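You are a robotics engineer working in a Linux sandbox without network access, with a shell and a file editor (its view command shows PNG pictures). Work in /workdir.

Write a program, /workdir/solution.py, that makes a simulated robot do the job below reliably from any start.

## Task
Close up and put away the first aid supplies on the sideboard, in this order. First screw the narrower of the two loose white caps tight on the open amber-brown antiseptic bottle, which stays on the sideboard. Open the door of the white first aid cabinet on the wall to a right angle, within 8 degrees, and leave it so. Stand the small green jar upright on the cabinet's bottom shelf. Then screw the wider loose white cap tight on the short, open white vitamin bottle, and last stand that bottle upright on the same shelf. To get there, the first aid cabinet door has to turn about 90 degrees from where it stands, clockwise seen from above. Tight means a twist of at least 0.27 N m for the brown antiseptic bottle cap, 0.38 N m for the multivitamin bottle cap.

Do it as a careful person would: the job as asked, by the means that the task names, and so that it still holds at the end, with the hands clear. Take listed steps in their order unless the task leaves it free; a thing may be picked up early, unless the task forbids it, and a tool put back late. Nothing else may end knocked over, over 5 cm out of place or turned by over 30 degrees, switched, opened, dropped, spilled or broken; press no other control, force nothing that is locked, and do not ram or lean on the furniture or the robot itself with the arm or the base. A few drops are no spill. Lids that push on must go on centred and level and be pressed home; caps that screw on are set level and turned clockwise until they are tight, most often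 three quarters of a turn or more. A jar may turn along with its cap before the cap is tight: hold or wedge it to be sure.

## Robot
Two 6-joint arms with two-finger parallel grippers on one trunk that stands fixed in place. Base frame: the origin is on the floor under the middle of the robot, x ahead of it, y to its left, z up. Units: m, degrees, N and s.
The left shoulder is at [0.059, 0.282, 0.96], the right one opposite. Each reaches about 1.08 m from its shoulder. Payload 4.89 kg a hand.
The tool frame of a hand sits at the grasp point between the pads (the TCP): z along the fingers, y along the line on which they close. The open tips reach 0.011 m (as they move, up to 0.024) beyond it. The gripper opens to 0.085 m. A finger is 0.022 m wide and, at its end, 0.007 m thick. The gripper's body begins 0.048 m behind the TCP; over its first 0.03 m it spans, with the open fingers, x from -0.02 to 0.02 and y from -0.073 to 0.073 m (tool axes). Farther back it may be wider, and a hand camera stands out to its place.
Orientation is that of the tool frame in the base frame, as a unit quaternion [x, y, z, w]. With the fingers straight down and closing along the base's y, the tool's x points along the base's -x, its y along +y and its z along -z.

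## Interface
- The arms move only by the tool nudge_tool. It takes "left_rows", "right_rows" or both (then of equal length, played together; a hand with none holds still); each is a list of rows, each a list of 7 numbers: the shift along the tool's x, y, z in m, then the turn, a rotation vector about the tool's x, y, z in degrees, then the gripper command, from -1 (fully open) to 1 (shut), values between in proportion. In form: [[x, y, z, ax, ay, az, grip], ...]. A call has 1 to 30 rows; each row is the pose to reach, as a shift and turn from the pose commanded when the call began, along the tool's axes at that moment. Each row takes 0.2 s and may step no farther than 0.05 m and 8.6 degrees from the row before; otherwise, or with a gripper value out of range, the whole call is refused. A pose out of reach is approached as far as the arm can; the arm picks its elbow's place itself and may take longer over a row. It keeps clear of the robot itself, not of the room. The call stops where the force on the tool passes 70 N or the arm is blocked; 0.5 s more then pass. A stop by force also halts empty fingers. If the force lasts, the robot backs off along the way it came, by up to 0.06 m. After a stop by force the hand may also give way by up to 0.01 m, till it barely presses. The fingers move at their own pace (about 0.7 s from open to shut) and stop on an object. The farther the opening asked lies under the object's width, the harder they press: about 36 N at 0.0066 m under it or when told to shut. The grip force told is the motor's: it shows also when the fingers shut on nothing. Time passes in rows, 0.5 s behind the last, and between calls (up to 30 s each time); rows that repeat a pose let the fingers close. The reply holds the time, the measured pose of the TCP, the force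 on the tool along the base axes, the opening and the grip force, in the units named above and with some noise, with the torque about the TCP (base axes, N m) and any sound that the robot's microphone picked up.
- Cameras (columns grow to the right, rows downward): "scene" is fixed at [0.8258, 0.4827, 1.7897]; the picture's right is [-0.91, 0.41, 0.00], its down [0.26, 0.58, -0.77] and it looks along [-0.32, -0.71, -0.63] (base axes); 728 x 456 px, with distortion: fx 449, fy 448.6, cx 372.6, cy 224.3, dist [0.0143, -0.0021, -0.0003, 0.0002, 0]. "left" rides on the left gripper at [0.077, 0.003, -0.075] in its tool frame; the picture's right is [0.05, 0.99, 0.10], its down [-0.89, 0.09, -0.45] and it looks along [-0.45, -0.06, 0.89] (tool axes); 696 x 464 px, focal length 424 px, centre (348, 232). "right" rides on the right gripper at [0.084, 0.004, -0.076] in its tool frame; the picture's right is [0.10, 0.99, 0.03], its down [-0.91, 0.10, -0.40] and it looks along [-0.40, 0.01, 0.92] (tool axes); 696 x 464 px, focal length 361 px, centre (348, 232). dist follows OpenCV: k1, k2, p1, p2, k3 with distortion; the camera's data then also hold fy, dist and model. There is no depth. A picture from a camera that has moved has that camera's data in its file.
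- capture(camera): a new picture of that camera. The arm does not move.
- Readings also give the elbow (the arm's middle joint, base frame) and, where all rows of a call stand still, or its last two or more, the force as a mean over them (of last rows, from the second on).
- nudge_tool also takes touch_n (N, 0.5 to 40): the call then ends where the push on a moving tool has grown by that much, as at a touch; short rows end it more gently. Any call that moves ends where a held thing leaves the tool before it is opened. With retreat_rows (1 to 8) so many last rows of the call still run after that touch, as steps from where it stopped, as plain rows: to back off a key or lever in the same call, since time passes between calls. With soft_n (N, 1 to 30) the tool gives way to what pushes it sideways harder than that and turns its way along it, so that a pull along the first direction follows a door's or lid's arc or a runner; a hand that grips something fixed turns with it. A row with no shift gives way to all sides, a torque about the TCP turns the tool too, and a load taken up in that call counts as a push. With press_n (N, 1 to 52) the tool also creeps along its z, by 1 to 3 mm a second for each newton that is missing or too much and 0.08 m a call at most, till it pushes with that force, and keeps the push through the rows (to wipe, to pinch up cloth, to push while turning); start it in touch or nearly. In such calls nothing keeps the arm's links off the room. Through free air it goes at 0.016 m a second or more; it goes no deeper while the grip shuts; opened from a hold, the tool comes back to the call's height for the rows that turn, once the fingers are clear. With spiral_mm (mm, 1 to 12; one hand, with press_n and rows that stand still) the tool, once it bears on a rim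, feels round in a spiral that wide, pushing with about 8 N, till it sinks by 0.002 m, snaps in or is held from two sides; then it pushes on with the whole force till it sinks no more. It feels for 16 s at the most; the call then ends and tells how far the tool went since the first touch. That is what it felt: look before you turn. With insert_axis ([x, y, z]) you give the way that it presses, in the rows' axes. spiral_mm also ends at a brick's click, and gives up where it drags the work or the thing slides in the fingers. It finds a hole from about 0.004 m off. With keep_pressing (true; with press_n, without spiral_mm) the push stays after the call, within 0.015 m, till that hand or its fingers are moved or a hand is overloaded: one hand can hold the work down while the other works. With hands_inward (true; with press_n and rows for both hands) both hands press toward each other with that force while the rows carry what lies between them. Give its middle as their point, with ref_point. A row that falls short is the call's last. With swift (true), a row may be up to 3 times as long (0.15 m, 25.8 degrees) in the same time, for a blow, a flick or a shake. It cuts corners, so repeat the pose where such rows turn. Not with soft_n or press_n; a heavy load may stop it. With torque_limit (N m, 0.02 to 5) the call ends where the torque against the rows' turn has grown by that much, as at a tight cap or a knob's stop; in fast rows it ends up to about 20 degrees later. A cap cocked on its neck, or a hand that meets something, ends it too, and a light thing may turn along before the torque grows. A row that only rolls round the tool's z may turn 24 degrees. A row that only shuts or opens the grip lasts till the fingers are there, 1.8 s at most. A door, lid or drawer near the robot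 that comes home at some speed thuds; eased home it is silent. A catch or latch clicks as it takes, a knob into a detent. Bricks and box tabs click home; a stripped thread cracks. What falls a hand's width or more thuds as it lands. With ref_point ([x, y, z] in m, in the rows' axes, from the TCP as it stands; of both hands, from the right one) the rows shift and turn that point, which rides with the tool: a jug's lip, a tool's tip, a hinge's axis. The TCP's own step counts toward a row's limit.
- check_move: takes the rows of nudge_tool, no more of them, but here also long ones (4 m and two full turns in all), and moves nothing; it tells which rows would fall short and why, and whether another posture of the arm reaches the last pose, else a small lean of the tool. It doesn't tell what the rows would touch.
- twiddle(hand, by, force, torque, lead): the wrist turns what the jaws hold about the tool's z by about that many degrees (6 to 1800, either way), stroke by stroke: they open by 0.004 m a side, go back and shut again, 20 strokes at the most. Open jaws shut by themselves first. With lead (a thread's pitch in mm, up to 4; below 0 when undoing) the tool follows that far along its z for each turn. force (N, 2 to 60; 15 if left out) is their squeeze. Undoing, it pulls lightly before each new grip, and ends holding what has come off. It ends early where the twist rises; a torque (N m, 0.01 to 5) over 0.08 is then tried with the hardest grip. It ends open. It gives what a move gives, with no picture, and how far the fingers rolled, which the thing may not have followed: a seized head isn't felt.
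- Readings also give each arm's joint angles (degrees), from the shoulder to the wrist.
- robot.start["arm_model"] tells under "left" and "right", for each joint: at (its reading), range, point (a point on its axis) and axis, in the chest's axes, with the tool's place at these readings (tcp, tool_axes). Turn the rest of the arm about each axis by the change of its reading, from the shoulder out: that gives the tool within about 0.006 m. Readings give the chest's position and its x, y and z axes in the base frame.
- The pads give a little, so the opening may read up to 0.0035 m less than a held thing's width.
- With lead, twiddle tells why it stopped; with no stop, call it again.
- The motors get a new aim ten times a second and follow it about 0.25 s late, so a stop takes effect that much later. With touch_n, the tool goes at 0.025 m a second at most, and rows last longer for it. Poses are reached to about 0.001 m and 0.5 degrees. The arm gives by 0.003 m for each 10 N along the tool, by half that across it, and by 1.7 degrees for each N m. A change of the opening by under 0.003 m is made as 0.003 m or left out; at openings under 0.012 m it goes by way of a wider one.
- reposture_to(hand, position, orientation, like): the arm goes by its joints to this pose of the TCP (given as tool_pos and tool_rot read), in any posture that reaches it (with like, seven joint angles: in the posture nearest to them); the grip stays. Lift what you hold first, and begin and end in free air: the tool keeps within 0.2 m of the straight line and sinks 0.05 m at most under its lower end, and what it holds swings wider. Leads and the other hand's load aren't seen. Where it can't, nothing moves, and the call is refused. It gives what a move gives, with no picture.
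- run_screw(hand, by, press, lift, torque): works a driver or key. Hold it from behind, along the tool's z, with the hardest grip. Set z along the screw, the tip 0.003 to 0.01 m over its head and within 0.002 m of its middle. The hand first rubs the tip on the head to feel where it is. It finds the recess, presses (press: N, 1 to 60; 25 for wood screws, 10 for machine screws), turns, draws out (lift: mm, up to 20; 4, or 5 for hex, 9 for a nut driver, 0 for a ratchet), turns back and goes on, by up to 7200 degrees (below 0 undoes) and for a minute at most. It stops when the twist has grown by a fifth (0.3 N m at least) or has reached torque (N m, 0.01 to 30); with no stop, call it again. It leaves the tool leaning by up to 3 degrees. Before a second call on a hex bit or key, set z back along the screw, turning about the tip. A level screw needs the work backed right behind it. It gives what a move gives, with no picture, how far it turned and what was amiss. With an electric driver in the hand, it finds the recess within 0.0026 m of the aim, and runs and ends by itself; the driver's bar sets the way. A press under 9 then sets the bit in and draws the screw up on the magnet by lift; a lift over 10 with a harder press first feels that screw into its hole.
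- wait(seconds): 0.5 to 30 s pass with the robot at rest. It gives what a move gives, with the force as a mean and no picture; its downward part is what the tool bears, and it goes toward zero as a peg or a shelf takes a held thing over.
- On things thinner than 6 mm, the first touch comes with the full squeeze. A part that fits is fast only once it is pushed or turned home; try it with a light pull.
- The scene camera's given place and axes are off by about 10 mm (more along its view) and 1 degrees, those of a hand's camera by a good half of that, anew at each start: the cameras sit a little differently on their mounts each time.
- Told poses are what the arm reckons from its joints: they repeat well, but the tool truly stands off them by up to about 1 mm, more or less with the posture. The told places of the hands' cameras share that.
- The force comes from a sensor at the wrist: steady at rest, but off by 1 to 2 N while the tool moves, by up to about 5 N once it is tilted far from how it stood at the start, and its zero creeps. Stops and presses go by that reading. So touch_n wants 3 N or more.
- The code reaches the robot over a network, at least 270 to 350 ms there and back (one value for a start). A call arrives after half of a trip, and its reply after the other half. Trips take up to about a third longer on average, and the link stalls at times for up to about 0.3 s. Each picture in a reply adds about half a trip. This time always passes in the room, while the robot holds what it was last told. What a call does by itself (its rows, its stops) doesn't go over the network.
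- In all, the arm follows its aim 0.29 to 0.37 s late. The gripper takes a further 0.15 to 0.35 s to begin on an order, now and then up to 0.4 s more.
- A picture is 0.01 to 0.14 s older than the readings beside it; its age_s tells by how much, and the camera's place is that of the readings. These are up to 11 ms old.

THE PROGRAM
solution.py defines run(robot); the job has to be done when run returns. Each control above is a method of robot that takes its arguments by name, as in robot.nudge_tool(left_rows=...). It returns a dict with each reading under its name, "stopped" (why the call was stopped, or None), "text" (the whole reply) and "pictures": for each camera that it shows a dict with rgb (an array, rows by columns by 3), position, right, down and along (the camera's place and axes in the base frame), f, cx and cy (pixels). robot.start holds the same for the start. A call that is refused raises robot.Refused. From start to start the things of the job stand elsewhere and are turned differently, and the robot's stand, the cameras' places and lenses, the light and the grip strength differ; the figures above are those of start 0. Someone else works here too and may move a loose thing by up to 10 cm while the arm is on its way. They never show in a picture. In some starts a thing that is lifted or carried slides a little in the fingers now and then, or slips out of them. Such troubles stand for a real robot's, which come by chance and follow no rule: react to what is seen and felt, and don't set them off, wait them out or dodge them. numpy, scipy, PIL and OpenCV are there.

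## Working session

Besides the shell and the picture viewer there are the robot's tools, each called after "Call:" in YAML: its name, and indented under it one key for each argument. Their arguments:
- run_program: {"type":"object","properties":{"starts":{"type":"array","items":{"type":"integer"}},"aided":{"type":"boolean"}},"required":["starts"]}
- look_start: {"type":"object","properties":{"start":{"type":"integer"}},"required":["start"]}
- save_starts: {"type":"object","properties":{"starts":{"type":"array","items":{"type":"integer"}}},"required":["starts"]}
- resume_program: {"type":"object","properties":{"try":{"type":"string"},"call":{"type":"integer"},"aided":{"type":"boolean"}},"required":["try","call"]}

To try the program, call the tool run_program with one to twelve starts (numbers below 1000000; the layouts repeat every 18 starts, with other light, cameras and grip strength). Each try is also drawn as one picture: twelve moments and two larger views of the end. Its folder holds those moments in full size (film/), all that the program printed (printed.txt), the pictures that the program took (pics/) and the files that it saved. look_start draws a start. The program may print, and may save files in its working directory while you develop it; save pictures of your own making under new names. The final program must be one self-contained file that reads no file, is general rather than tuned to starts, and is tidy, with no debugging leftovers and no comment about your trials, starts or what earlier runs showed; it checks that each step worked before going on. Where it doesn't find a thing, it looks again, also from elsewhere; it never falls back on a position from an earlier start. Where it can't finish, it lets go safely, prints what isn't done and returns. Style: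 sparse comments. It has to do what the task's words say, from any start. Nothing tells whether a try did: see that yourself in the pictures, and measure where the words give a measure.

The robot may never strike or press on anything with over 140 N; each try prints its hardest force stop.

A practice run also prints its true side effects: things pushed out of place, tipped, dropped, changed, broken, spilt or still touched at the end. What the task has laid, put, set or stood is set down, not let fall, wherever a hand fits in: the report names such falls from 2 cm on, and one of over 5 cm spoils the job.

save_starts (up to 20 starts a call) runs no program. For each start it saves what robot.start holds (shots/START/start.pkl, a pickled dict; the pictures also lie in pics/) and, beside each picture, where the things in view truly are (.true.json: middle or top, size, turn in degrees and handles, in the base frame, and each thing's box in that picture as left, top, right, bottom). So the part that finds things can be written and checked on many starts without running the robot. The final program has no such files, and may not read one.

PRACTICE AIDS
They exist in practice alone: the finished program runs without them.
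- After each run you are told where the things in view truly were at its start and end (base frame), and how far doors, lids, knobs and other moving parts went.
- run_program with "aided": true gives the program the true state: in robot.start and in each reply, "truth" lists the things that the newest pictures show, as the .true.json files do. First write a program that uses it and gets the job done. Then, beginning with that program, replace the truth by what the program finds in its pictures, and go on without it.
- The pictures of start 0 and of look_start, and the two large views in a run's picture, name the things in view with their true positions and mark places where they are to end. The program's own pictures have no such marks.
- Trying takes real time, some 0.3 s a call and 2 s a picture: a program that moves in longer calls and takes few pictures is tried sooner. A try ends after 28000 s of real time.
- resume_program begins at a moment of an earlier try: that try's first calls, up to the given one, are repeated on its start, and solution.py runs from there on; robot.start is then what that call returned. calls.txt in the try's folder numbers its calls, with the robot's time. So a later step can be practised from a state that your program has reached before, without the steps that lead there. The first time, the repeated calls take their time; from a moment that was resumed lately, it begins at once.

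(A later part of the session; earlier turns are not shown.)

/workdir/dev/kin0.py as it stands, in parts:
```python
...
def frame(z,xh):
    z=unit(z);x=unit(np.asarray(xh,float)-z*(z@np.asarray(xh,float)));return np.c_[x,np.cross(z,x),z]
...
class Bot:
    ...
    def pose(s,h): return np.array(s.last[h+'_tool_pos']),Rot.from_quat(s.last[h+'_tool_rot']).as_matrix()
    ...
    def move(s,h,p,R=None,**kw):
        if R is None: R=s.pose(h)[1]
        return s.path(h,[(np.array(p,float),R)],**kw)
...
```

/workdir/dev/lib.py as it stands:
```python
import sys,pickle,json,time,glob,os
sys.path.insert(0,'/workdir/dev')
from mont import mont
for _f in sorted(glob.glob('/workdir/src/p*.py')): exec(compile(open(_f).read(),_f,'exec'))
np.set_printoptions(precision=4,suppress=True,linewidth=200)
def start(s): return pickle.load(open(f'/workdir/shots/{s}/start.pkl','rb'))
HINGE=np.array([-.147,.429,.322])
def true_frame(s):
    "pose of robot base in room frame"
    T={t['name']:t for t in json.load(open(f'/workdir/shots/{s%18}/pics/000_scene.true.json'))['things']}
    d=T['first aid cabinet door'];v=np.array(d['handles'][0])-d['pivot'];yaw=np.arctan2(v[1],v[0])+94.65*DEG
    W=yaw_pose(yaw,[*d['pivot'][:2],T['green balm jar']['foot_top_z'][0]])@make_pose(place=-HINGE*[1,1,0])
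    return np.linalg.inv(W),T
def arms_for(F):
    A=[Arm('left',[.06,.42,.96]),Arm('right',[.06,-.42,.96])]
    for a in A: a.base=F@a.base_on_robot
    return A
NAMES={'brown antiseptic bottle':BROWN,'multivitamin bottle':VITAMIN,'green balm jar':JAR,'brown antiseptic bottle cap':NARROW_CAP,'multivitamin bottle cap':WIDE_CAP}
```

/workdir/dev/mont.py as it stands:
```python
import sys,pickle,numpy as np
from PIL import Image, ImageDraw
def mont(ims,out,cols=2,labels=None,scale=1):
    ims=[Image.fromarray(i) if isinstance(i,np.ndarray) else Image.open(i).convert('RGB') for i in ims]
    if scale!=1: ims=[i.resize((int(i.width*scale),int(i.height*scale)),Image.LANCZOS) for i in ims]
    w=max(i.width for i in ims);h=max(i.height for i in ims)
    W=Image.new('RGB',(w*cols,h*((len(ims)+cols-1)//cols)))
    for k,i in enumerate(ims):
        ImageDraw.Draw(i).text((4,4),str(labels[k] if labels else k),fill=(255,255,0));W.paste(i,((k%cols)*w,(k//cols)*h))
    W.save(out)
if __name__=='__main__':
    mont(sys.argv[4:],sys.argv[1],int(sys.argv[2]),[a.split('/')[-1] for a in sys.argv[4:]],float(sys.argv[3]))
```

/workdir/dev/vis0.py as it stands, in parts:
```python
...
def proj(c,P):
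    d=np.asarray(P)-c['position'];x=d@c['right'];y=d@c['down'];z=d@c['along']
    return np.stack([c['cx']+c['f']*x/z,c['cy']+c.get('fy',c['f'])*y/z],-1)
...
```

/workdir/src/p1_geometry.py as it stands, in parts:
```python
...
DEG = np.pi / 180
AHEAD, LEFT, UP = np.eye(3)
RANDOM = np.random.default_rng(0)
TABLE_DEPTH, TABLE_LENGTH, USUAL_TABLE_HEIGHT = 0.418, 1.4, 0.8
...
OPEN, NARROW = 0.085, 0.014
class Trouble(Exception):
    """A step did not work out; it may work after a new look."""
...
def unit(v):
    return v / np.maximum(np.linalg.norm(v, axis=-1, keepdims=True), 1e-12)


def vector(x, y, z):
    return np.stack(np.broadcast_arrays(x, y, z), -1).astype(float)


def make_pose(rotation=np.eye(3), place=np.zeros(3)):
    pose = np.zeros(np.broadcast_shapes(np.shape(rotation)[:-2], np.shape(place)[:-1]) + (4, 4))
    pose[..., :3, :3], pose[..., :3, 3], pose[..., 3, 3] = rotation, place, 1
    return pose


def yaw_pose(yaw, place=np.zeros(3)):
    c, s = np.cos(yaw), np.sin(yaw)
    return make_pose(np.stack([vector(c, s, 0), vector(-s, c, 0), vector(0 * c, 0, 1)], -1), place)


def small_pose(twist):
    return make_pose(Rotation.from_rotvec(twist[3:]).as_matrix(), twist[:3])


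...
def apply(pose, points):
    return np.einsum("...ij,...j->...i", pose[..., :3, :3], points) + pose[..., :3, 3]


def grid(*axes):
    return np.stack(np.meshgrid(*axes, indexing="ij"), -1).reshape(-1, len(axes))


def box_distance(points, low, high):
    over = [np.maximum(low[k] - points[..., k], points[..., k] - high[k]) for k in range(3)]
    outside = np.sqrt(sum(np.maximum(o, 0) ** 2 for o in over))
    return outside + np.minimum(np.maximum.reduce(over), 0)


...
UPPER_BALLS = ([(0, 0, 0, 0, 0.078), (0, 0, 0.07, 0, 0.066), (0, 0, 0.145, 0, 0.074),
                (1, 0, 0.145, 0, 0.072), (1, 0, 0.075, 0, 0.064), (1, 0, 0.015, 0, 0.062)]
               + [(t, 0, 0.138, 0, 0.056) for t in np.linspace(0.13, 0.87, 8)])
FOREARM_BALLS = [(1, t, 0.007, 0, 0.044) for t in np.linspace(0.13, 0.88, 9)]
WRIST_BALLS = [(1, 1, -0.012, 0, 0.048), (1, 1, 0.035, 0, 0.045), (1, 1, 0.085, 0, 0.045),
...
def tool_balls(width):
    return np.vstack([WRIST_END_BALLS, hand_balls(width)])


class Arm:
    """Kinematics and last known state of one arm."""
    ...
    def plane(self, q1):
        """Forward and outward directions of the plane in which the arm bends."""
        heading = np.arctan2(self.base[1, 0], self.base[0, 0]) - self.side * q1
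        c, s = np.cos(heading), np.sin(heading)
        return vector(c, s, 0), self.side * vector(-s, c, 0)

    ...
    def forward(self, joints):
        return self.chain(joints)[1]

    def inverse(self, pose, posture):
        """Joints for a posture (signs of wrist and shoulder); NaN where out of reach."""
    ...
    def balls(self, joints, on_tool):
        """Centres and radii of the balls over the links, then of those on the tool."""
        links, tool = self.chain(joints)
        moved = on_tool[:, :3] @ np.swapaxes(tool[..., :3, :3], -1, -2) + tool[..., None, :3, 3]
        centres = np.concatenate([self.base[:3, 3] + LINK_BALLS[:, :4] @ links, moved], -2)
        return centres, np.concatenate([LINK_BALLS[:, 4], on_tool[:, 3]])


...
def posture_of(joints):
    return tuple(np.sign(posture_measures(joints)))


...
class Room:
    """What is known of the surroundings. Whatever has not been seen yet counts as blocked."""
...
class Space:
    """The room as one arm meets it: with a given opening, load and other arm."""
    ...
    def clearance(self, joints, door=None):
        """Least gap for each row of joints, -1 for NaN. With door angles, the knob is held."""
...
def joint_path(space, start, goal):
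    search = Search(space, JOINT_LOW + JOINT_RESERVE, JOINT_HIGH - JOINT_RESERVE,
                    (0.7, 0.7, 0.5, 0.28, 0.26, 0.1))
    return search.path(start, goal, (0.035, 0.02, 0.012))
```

```bash
cd /workdir; python3 - <<'E'
import re
p='src/p1_geometry.py';s=open(p).read()
s=s.replace("(1, 0, 0.145, 0, 0.072), (1, 0, 0.075, 0, 0.064), (1, 0, 0.015, 0, 0.062)]","(1, 0, 0.145, 0, 0.072), (1, 0, 0.08, 0, 0.064), (1, 0, 0.03, 0, 0.058)]")
s=s.replace("[(1, t, 0.007, 0, 0.044) for t in np.linspace(0.13, 0.88, 9)]","[(1, t, 0.007, 0, 0.042) for t in np.linspace(0.03, 0.9, 11)]")
open(p,'w').write(s)
E
cat > src/p2_pictures.py <<'E'


# ---------------------------------------------------------------- pictures

class View:
    """A picture together with the pose of its camera in the room."""

    def __init__(self, camera, picture, robot_balls):
        self.camera, self.rgb = camera, np.asarray(picture["rgb"], np.uint8)
        self.focal, self.centre = picture["f"], np.array([picture["cx"], picture["cy"]]) - 0.5
        axes = np.column_stack([picture[k] for k in ("right", "down", "along")])
        self.told = self.pose = make_pose(Rotation.from_matrix(axes).as_matrix(), picture["position"])
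        self.unmasked = np.ones(self.rgb.shape[:2], np.float32)
        self.mask(*robot_balls)

    def mask(self, centres, radii):
        """Leave out the parts of the picture in which the robot may stand."""
        turn = np.linspace(0, 2 * np.pi, 16)[:, None]
        for centre, radius in zip(centres, radii + 0.008):
            way = centre - self.eye
            if way @ self.pose[:3, 2] > 0.01 and np.linalg.norm(way) > 1.1 * radius:
                across = unit(np.cross(way, self.pose[:3, 0]))
                wide = radius / np.sqrt(1 - radius ** 2 / (way @ way))
                rim = centre + wide * (np.cos(turn) * across + np.sin(turn) * unit(np.cross(way, across)))
                cv2.fillPoly(self.unmasked, [np.clip(self.project(rim), -9999, 9999).astype(np.int32)], 0)

    @property
    def eye(self):
        return self.pose[:3, 3]

    def project(self, points):
        local = (points - self.eye) @ self.pose[:3, :3]
        return self.centre + self.focal * local[..., :2] / np.maximum(local[..., 2:], 1e-4)

    def rays(self, pixels, pose=None):
        flat = (pixels - self.centre) / self.focal
        return unit(vector(flat[..., 0], flat[..., 1], 1)) @ (self.pose if pose is None else pose)[:3, :3].T

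    def sees(self, pixels):
        return sample(self.unmasked, pixels) > 0.99

    @cached_property
    def tones(self):
        """Logarithms of brightness, of red over green and of blue over green."""
        r, g, b = cv2.split(np.log(cv2.GaussianBlur(self.rgb.astype(np.float32), (0, 0), 0.8) + 4))
        return cv2.merge([(r + g + b) / 3, r - g, b - g])

    @cached_property
    def features(self):
        light = self.tones[..., 0] - cv2.GaussianBlur(self.tones[..., 0], (0, 0), 12)
        finder = cv2.SIFT_create(2500, contrastThreshold=0.012, enable_precise_upscale=True)
        points, looks = finder.detectAndCompute((128 + 127 * np.tanh(2.5 * light)).astype(np.uint8),
                                                self.unmasked.astype(np.uint8))
        if looks is None:
            return np.zeros((2, 2)), np.zeros((2, 128))
        return np.array([p.pt for p in points]), np.sqrt(looks / looks.sum(1, keepdims=True))


def sample(image, pixels):
    """Interpolated values of an image at any array of (column, row); zero outside."""
    flat = np.clip(np.nan_to_num(pixels), -9, 9999).reshape(-1, 2).astype(np.float32)
    padded = np.pad(flat, ((0, 1000 - len(flat) % 1000), (0, 0))).reshape(-1, 1000, 2)
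    values = cv2.remap(image, padded, None, cv2.INTER_LINEAR)
    return values.reshape((-1,) + image.shape[2:])[:len(flat)].reshape(pixels.shape[:-1] + image.shape[2:])


def ramp(value, start, end):
    return np.clip((value - start) / (end - start), 0, 1)


def cross_rays(eye_a, rays_a, eye_b, rays_b):
    """Angle by which two rays miss each other, their depths, and their meeting point."""
    normal = np.cross(rays_a, rays_b)
    size = np.linalg.norm(normal, axis=-1) + 1e-9
    depth_a = np.sum(np.cross(eye_b - eye_a, rays_b) * normal, -1) / size ** 2
    depth_b = np.sum(np.cross(eye_b - eye_a, rays_a) * normal, -1) / size ** 2
    miss = normal @ (eye_b - eye_a) / size / (np.hypot(depth_a, depth_b) + 1e-9)
    middle = (eye_a + rays_a * depth_a[..., None] + eye_b + rays_b * depth_b[..., None]) / 2
    return miss, np.minimum(depth_a, depth_b), middle


def match(a, b):
    """Pixels at which two views show the same details."""
    (pixels_a, looks_a), (pixels_b, looks_b) = a.features, b.features
    unlike = 1 - looks_a @ looks_b.T
    partner = unlike.argmin(1)
    best, second = np.partition(unlike, 1, axis=1)[:, :2].T
    miss, depth, _ = cross_rays(a.eye, a.rays(pixels_a), b.eye, b.rays(pixels_b[partner]))
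    good = ((unlike.argmin(0)[partner] == np.arange(len(partner))) & (best < 0.72 * second)
            & (np.abs(miss) < 0.04) & (depth > 0.15) & (depth < 2.5))
    return pixels_a[good], pixels_b[partner[good]]


def calibrate(views):
    """How each hand camera truly sits on its mount, and the points that the views agree on."""
    pairs = [(a, b, *match(a, b)) for a, b in itertools.combinations(views, 2)]
    pairs = [pair for pair in pairs if len(pair[2]) > 8]
    if len(pairs) < 3:
        raise Trouble("the pictures have too little in common")
    expected = np.tile([0.006] * 3 + [0.01] * 3, 2)

    def mounts(x):
        return {"left": small_pose(x[:6]), "right": small_pose(x[6:])}

    def crossings(x):
        mount = mounts(x)
        for a, b, pixels_a, pixels_b in pairs:
            at_a, at_b = a.told @ mount[a.camera], b.told @ mount[b.camera]
            yield cross_rays(at_a[:3, 3], a.rays(pixels_a, at_a), at_b[:3, 3], b.rays(pixels_b, at_b))

    def errors(x):
        return np.concatenate([400 * miss for miss, _, _ in crossings(x)] + [0.4 * x / expected])

    x = np.zeros(12)
    for scale in (3, 1, 0.5):
        x = least_squares(errors, x, loss="cauchy", f_scale=scale, x_scale=expected, ftol=1e-6).x
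    return mounts(x), np.concatenate([point[np.abs(miss) < 0.002] for miss, _, point in crossings(x)])


def edge_strength(view, points, normals):
    """Change of tone across an outline, one value per point; NaN where it is not in view."""
    pixels = view.project(points)
    step = unit(view.project(points + 0.001 * normals) - pixels)
    change = np.linalg.norm(sample(view.tones, pixels + step) - sample(view.tones, pixels - step), axis=-1)
    return np.where(view.sees(pixels + 2 * step) & view.sees(pixels - 2 * step), change, np.nan)


# ---------------------------------------------------------------- sideboard and cabinet

def find_sideboard(views):
    """Rough pose of the sideboard's back right corner: where its box covers the most wood."""
    eyes, rays, votes = [], [], []
    for view in views:
        pixels = grid(np.arange(5, view.rgb.shape[1], 12), np.arange(5, view.rgb.shape[0], 12))
        pixels = pixels[view.sees(pixels)]
        tones = sample(cv2.medianBlur(view.tones, 5), pixels)
        warmth = 2 * tones[:, 1] - tones[:, 2]
        votes.append(ramp(warmth - np.percentile(warmth, 20), 0.15, 0.45) - 0.35)
        rays.append(view.rays(pixels))
        eyes.append(np.broadcast_to(view.eye, rays[-1].shape))
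    eyes, rays, votes = map(np.concatenate, (eyes, rays, votes))

    def best_end(yaw, wall, ends):
        eye, ray = apply(yaw_pose(-yaw), eyes), apply(yaw_pose(-yaw), rays) + 1e-9
        deep = np.sort((np.array([[wall - TABLE_DEPTH], [wall]]) - eye[:, 0]) / ray[:, 0], 0)
        high = np.sort((np.array([[0.05], [USUAL_TABLE_HEIGHT]]) - eye[:, 2]) / ray[:, 2], 0)
        span = np.array([np.maximum(np.maximum(deep[0], high[0]), 0), np.minimum(deep[1], high[1])])
        hit = span[0] < span[1]
        along = np.sort(eye[hit, 1] + span[:, hit] * ray[hit, 1], 0)
        scores = ((along[1] > ends[:, None]) & (along[0] < ends[:, None] + TABLE_LENGTH)) @ votes[hit]
        return scores.max(), yaw, wall, ends[scores.argmax()]

    score, yaw, wall, end = 0, 0, 1, 0
    for turn, far, aside, count in ((1.5, 0.4, 1.4, 41), (0.12, 0.06, 0.1, 17)):
        steps = np.linspace(-1, 1, count)
        score, yaw, wall, end = max(best_end(a, b, end + aside * steps)
                                    for a, b in grid(yaw + turn * steps, wall + far * steps[::2]))
    if score < 100 or score < 0.6 * np.maximum(votes, 0).sum():
        raise Trouble("the sideboard is not in sight")
    return yaw_pose(yaw) @ make_pose(place=(wall, end, USUAL_TABLE_HEIGHT))


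def refine_sideboard(views, points):
    """Exact pose of the sideboard's corner within the rough room frame."""
    over = (box_distance(points, (-TABLE_DEPTH, 0, -0.05), (0, TABLE_LENGTH, 0.05)) < 0)
    heights = points[over, 2]
    if len(heights) < 30:
        raise Trouble("the sideboard's top shows too little detail")
    level = heights[(np.abs(heights - heights[:, None]) < 0.002).sum(1).argmax()]
    level = np.median(heights[np.abs(heights - level) < 0.003])
    back, end = vector(0, np.linspace(0.01, 0.9, 60), 0), vector(np.linspace(-0.4, -0.01, 30), 0, 0)
    outline = np.vstack([back, end, back - TABLE_DEPTH * AHEAD])
    normals = np.repeat([AHEAD, LEFT, AHEAD], [60, 30, 60], 0)
    weights = np.repeat([1, 1, 0.2], [60, 30, 60])
    best = np.zeros(3)
    for spread, count in ((0.04, 25), (0.005, 11)):
        tries = best + grid(*[np.linspace(-spread, spread, count)] * 3) * (1.5, 1, 1)
        poses = yaw_pose(tries[:, :1], vector(tries[:, 1:2], tries[:, 2:], level))
        moved = apply(poses, outline)
        score = sum(np.nan_to_num(np.tanh(3 * edge_strength(v, moved, normals))) @ weights for v in views)
        best = tries[score.argmax()]
    return yaw_pose(best[0], (best[1], best[2], level))
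E
cat > src/p5_motion.py <<'E'


# ---------------------------------------------------------------- robot control

class Driver:
    """Moves the arms and takes pictures, in terms of the room frame."""

    def __init__(self, robot):
        self.robot, start = robot, robot.start
        self.arms = [Arm(name, np.add(start["chest position"], start["arm_model"][name]["point"][0]))
                     for name in ("left", "right")]
        self.room = Room(np.eye(4))
        self.mounts = {arm.name: np.eye(4) for arm in self.arms}
        self.read(start)
        self.views = [self.as_view(arm, start["pictures"][arm.name]) for arm in self.arms]
        self.lenses = {arm.name: np.linalg.inv(arm.pose) @ view.pose
                       for arm, view in zip(self.arms, self.views)}
        for arm in self.arms:
            arm.aim = arm.pose

    def read(self, reply):
        for arm in self.arms:
            told = {key: np.array(reply[f"{arm.name}_{key}"], float)
                    for key in ("tool_pos", "tool_rot", "force", "torque", "width", "joint angles")}
            arm.pose = self.room.robot @ make_pose(Rotation.from_quat(told["tool_rot"]).as_matrix(),
                                                   told["tool_pos"])
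            arm.joints, arm.width = np.delete(told["joint angles"], 2) * DEG, float(told["width"])
            arm.force = self.room.robot[:3, :3] @ reply.get(f"{arm.name}_mean force", told["force"])
            arm.torque = self.room.robot[:3, :3] @ told["torque"]
        return reply

    def move_frame(self, origin):
        """Put the room frame at a pose that is given in the present room frame."""
        change = np.linalg.inv(origin)
        self.room = replace(self.room, robot=change @ self.room.robot)
        for arm in self.arms:
            arm.base, arm.pose, arm.aim = change @ arm.base, change @ arm.pose, change @ arm.aim
        for view in self.views:
            self.place(view)

    def other(self, arm):
        return self.arms[arm is self.arms[0]]

    def space(self, arm, room=None, width=None, load=None):
        other = self.other(arm)
        return Space(arm, room or self.room, width or round(arm.width, 3),
                     other.balls(other.joints, tool_balls(round(other.width, 3))), load)

    def place(self, view):
        view.pose = self.room.robot @ view.told @ self.mounts[view.camera]
        return view

    def as_view(self, arm, picture):
        centres, radii = zip(*(a.balls(a.joints, tool_balls(round(a.width, 3))) for a in self.arms))
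        centres = apply(np.linalg.inv(self.room.robot), np.vstack(centres))
        return self.place(View(arm.name, picture, (centres, np.concatenate(radii))))

    def capture(self, arm):
        return self.as_view(arm, self.robot.capture(camera=arm.name)["pictures"][arm.name])

    def play(self, arm, poses, **options):
        """Send poses as rows. Tells whether a stop that the options ask for ended the move."""
        grip = float(np.clip(1 - 2 * arm.opening / OPEN, -1, 1))
        for part in np.array_split(np.array(poses), -(-len(poses) // 30)):
            steps = np.linalg.inv(arm.aim) @ part
            turns = Rotation.from_matrix(steps[:, :3, :3]).as_rotvec(degrees=True)
            rows = np.column_stack([steps[:, :3, 3], unwound(turns), np.full(len(part), grip)])
            reply = self.read(self.robot.nudge_tool(**{f"{arm.name}_rows": rows.tolist()}, **options))
            short = any("out of reach" in key for key in reply)
            arm.aim = arm.pose if reply["stopped"] or short or "press_n" in options else part[-1]
            if short:
                raise Trouble(f"the {arm.name} arm fell short of its aim")
            if reply["stopped"] and not options:
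                raise Trouble(reply["stopped"])
            if reply["stopped"]:
                return True
        return False

    def set_opening(self, arm, opening):
        if opening != arm.opening:
            arm.opening = opening
            self.play(arm, [arm.aim])

    def follow(self, arm, path, to_joints=np.asarray, pace=1.0):
        """Go along the corner states of a planned path, slowing down at each corner."""
        joints = []
        for a, b in zip(path, path[1:]):
            fine = to_joints(np.linspace(a, b, 30))
            count = row_count(arm.forward(fine), pace, 29 * np.abs(np.diff(fine, axis=0)).max())
            joints.extend(to_joints(a + (b - a) * eased(count)[:, None]))
        self.play(arm, arm.forward(np.array(joints)))
        if np.abs(arm.joints - joints[-1]).max() > 6 * DEG:
            raise Trouble(f"the {arm.name} arm took another posture than planned")

    def travel(self, arm, joints, **surroundings):
        path = joint_path(self.space(arm, **surroundings), arm.joints, joints)
        if path is None:
            raise Trouble(f"the {arm.name} arm finds no free way")
        self.follow(arm, path)

    def line(self, arm, goal, pace=0.5, **options):
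        return self.play(arm, blend(arm.aim, goal, eased(row_count(np.array([arm.aim, goal]), pace))),
                         **options)

    def viewpoints(self, arm, eye, target, top):
        """Joints that bring the camera near a place, facing a target; the best come first."""
        count = 2500
        spread = np.linspace(0, 1, count)[:, None] ** 2
        eyes = eye + spread * (RANDOM.normal(size=(count, 3)) * (0.12, 0.12, 0.05)
                               + 0.5 * RANDOM.random((count, 1)) * (arm.base[:3, 3] - eye) * (1, 1, 0))
        along = unit(target - eyes)
        right = unit(np.cross(along, top))
        roll = RANDOM.normal(size=count) * 0.9
        lens = make_pose(np.stack([right, np.cross(along, right), along], -1), eyes) @ yaw_pose(roll)
        joints = arm.inverse(lens @ np.linalg.inv(self.lenses[arm.name]), posture_of(arm.joints))
        cost = (np.linalg.norm(eyes - eye, axis=1) + 0.04 * np.abs(roll)
                + 0.01 * np.linalg.norm(joints - arm.joints, axis=1))
        free = self.space(arm).clearance(joints) > 0.03
        return joints[free][np.argsort(cost[free])]

    def look(self, arm, eye, target, top):
        """A picture from about that place, with its upper edge towards `top`; None if out of reach."""
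        self.set_opening(arm, NARROW)
        for joints in self.viewpoints(arm, np.array(eye), np.array(target), np.array(top))[:60:20]:
            if path := joint_path(self.space(arm), arm.joints, joints):
                self.follow(arm, path + [joints])
                return self.capture(arm)
        return None

    def park(self, arm):
        if np.abs(arm.joints - arm.rest)[:3].max() > 2 * DEG:
            self.set_opening(arm, NARROW)
            self.travel(arm, arm.rest)


def unwound(turns):
    """Rotation vectors in degrees that run on smoothly past a half turn."""
    turns = turns.copy()
    for k in range(1, len(turns)):
        around = turns[k] - 360 * unit(turns[k])
        if np.linalg.norm(around - turns[k - 1]) < np.linalg.norm(turns[k] - turns[k - 1]):
            turns[k] = around
    return turns


def eased(count):
    speed = np.minimum(np.minimum(np.arange(count) + 1, np.arange(count)[::-1] + 0.4), 3)
    return np.cumsum(speed) / speed.sum()


def row_count(poses, pace, joint_sweep=0.0):
    steps = np.linalg.inv(poses[:-1]) @ poses[1:]
    way = len(steps) * np.linalg.norm(steps[:, :3, 3], axis=1).max()
    turn = len(steps) * Rotation.from_matrix(steps[:, :3, :3]).magnitude().max()
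    return int(max(way / 0.04, max(turn, joint_sweep) / (7.5 * DEG)) / pace) + 4


def blend(a, b, shares):
    turn = Rotation.from_matrix(a[:3, :3].T @ b[:3, :3]).as_rotvec()
    return make_pose(a[:3, :3] @ Rotation.from_rotvec(np.outer(shares, turn)).as_matrix(),
                     a[:3, 3] + np.outer(shares, b[:3, 3] - a[:3, 3]))


def resting_joints(arm, other, room):
    """A folded posture well away from the sideboard, the door's swing and the other arm's work."""
    joints = grid(np.arange(-150, 151, 10), [-45, -25], [75, 100], [0], [90], [0]) * DEG
    joints[:, 3] = joints[:, 1] + joints[:, 2]
    centres, radii = arm.balls(joints, tool_balls(NARROW))
    lane = np.vstack([np.linspace(other.base[:3, 3], (-0.4, y, 0), 12) for y in (0, 0.45)])
    apart = np.minimum(np.linalg.norm(centres[..., None, :2] - lane[:, :2], axis=-1).min(-1) - 0.15,
                       box_distance(centres, (-0.52, -0.05, -9), (0, 0.55, 9))) - radii
    facing = arm.plane(joints[:, 0])[0] @ unit(((-0.2, 0.3, 0) - arm.base[:3, 3]) * (1, 1, 0))
    score = (np.minimum(apart, 0.2).mean(1) + np.minimum(apart[:, 3:].min(1), 0.15) + 0.01 * facing
             + 20 * np.minimum(Space(arm, room, NARROW, None).clearance(joints), 0.04))
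    return joints[score.argmax()]
E
cat > dev/t6.py <<'E'
from lib import *
class R0:
    def __init__(s,k): s.start=start(k)
for s in [*range(20),24,26,28,44]:
    d=Driver(R0(s));t=time.time();W=find_sideboard(d.views);E=true_frame(s)[0]@W;d.move_frame(W)
    print(s,E[:3,3],round(np.arctan2(E[1,0],E[0,0])/DEG,1),round(time.time()-t,1),[(resting_joints(a,d.other(a),d.room)[:3]/DEG).round().tolist() for a in d.arms])
E
cd dev; python3 t6.py
```

```text
0 [0.0383 0.0016 0.    ] 0.5 0.6 [[60.0, -45.0, 75.0], [50.0, -45.0, 75.0]]
1 [ 0.0277  0.0076 -0.006 ] 0.3 0.6 [[30.0, -45.0, 75.0], [30.0, -45.0, 75.0]]
2 [ 0.0086 -0.0068  0.004 ] -0.4 0.6 [[30.0, -45.0, 75.0], [20.0, -45.0, 75.0]]
3 [ 0.0288 -0.0181 -0.005 ] -0.1 0.6 [[20.0, -45.0, 75.0], [40.0, -45.0, 75.0]]
4 [0.0077 0.0043 0.005 ] -1.1 0.7 [[30.0, -45.0, 75.0], [20.0, -45.0, 75.0]]
5 [0.0175 0.0138 0.007 ] 0.2 0.6 [[30.0, -45.0, 75.0], [30.0, -45.0, 75.0]]
6 [ 0.0224  0.0116 -0.007 ] 0.3 0.6 [[50.0, -45.0, 75.0], [60.0, -45.0, 75.0]]
7 [ 0.0167  0.0055 -0.001 ] -0.3 0.6 [[70.0, -45.0, 75.0], [50.0, -45.0, 75.0]]
8 [ 0.0199 -0.007  -0.005 ] -0.2 0.6 [[20.0, -45.0, 75.0], [30.0, -45.0, 75.0]]
9 [0.0168 0.0065 0.002 ] -0.3 0.6 [[30.0, -45.0, 75.0], [30.0, -45.0, 75.0]]
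10 [ 0.0384  0.0406 -0.008 ] 4.5 0.6 [[50.0, -45.0, 75.0], [70.0, -45.0, 75.0]]
11 [-0.0066 -0.0087  0.007 ] -1.8 0.7 [[30.0, -45.0, 75.0], [30.0, -45.0, 75.0]]
12 [0.0167 0.0052 0.001 ] -0.7 0.6 [[30.0, -45.0, 75.0], [30.0, -45.0, 75.0]]
13 [ 0.0187 -0.0077 -0.005 ] -0.2 0.7 [[30.0, -45.0, 75.0], [30.0, -45.0, 75.0]]
14 [0.0041 0.004  0.004 ] -0.5 0.6 [[40.0, -45.0, 75.0], [30.0, -45.0, 75.0]]
15 [ 0.0486  0.0106 -0.006 ] 0.3 0.6 [[30.0, -45.0, 75.0], [30.0, -45.0, 75.0]]
16 [ 0.0158 -0.0048  0.005 ] -0.9 0.6 [[30.0, -45.0, 75.0], [30.0, -45.0, 75.0]]
17 [ 0.0076 -0.0034 -0.004 ] -0.8 0.6 [[30.0, -45.0, 75.0], [20.0, -45.0, 75.0]]
18 [0.0425 0.0053 0.    ] 1.3 0.6 [[60.0, -45.0, 75.0], [50.0, -45.0, 75.0]]
19 [ 0.0312 -0.0017 -0.006 ] 1.1 0.6 [[30.0, -45.0, 75.0], [30.0, -45.0, 75.0]]
24 [ 0.0286  0.0088 -0.007 ] -0.5 0.6 [[60.0, -45.0, 75.0], [60.0, -45.0, 75.0]]
26 [ 0.0299 -0.0021 -0.005 ] -0.2 0.6 [[20.0, -45.0, 75.0], [30.0, -45.0, 75.0]]
28 [-0.0102  0.004  -0.008 ] -0.7 0.6 [[50.0, -45.0, 75.0], [60.0, -45.0, 75.0]]
44 [ 0.0412 -0.0058 -0.005 ] -1.0 0.6 [[20.0, -45.0, 75.0], [30.0, -45.0, 75.0]]
```

```bash
cd /workdir && ls -la . src dev runs && wc -l src/* dev/*.py
```

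```text
.:
total 48
drwxr-xr-x  9 agent agent 4096 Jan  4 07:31 .
drwxr-xr-x 22 root  root  4096 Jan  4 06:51 ..
drwxr-xr-x  2 agent agent 4096 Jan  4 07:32 dev
drwxr-xr-x  2 agent agent 4096 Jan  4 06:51 pics
drwxr-xr-x  8 agent agent 4096 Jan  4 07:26 runs
drwxr-xr-x 26 agent agent 4096 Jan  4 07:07 shots
-rw-r--r--  1 agent agent 6618 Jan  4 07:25 solution.py
drwxr-xr-x  2 agent agent 4096 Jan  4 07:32 src
drwxr-xr-x  3 agent agent 4096 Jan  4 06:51 start0
drwxr-xr-x  2 agent agent 4096 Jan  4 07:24 view

dev:
total 88
drwxr-xr-x 2 agent agent 4096 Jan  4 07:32 .
drwxr-xr-x 9 agent agent 4096 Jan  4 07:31 ..
-rw-r--r-- 1 agent agent 3006 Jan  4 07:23 ba0.py
-rw-r--r-- 1 agent agent 1021 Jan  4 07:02 e1.py
-rw-r--r-- 1 agent agent 1692 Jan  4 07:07 e2.py
-rw-r--r-- 1 agent agent  521 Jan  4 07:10 e3.py
-rw-r--r-- 1 agent agent 2167 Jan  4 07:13 e4.py
-rw-r--r-- 1 agent agent 1295 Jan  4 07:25 e5.py
-rw-r--r-- 1 agent agent 5323 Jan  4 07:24 kin0.py
-rw-r--r-- 1 agent agent 1066 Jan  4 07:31 lib.py
-rw-r--r-- 1 agent agent  742 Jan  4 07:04 mont.py
-rw-r--r-- 1 agent agent 1201 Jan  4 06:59 summ.py
-rw-r--r-- 1 agent agent  874 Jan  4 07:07 summ2.py
-rw-r--r-- 1 agent agent  674 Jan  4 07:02 t1.py
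-rw-r--r-- 1 agent agent  576 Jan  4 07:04 t2.py
-rw-r--r-- 1 agent agent 1908 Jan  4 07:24 t3.py
-rw-r--r-- 1 agent agent  605 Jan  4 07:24 t4.py
-rw-r--r-- 1 agent agent 1740 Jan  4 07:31 t5.py
-rw-r--r-- 1 agent agent  364 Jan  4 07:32 t6.py
-rw-r--r-- 1 agent agent 1658 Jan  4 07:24 vis0.py
-rw-r--r-- 1 agent agent  176 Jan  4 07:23 x3r.npy

runs:
total 32
drwxr-xr-x 8 agent agent 4096 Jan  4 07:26 .
drwxr-xr-x 9 agent agent 4096 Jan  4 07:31 ..
drwxr-xr-x 3 agent agent 4096 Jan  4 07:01 002_start3
drwxr-xr-x 4 agent agent 4096 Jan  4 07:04 003_start8
drwxr-xr-x 4 agent agent 4096 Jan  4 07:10 005_start3
drwxr-xr-x 3 agent agent 4096 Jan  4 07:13 006_start3
drwxr-xr-x 4 agent agent 4096 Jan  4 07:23 007_start3
drwxr-xr-x 4 agent agent 4096 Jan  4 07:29 008_start16

src:
total 52
drwxr-xr-x 2 agent agent  4096 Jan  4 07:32 .
drwxr-xr-x 9 agent agent  4096 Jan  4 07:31 ..
-rw-r--r-- 1 agent agent 20266 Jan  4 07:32 p1_geometry.py
-rw-r--r-- 1 agent agent  9282 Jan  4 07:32 p2_pictures.py
-rw-r--r-- 1 agent agent  8718 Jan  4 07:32 p5_motion.py
  443 src/p1_geometry.py
  182 src/p2_pictures.py
  175 src/p5_motion.py
   50 dev/ba0.py
   20 dev/e1.py
   27 dev/e2.py
    9 dev/e3.py
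   30 dev/e4.py
   19 dev/e5.py
   92 dev/kin0.py
   18 dev/lib.py
   12 dev/mont.py
   22 dev/summ.py
   12 dev/summ2.py
   12 dev/t1.py
    9 dev/t2.py
   25 dev/t3.py
   11 dev/t4.py
   23 dev/t5.py
    6 dev/t6.py
   28 dev/vis0.py
 1225 total
```

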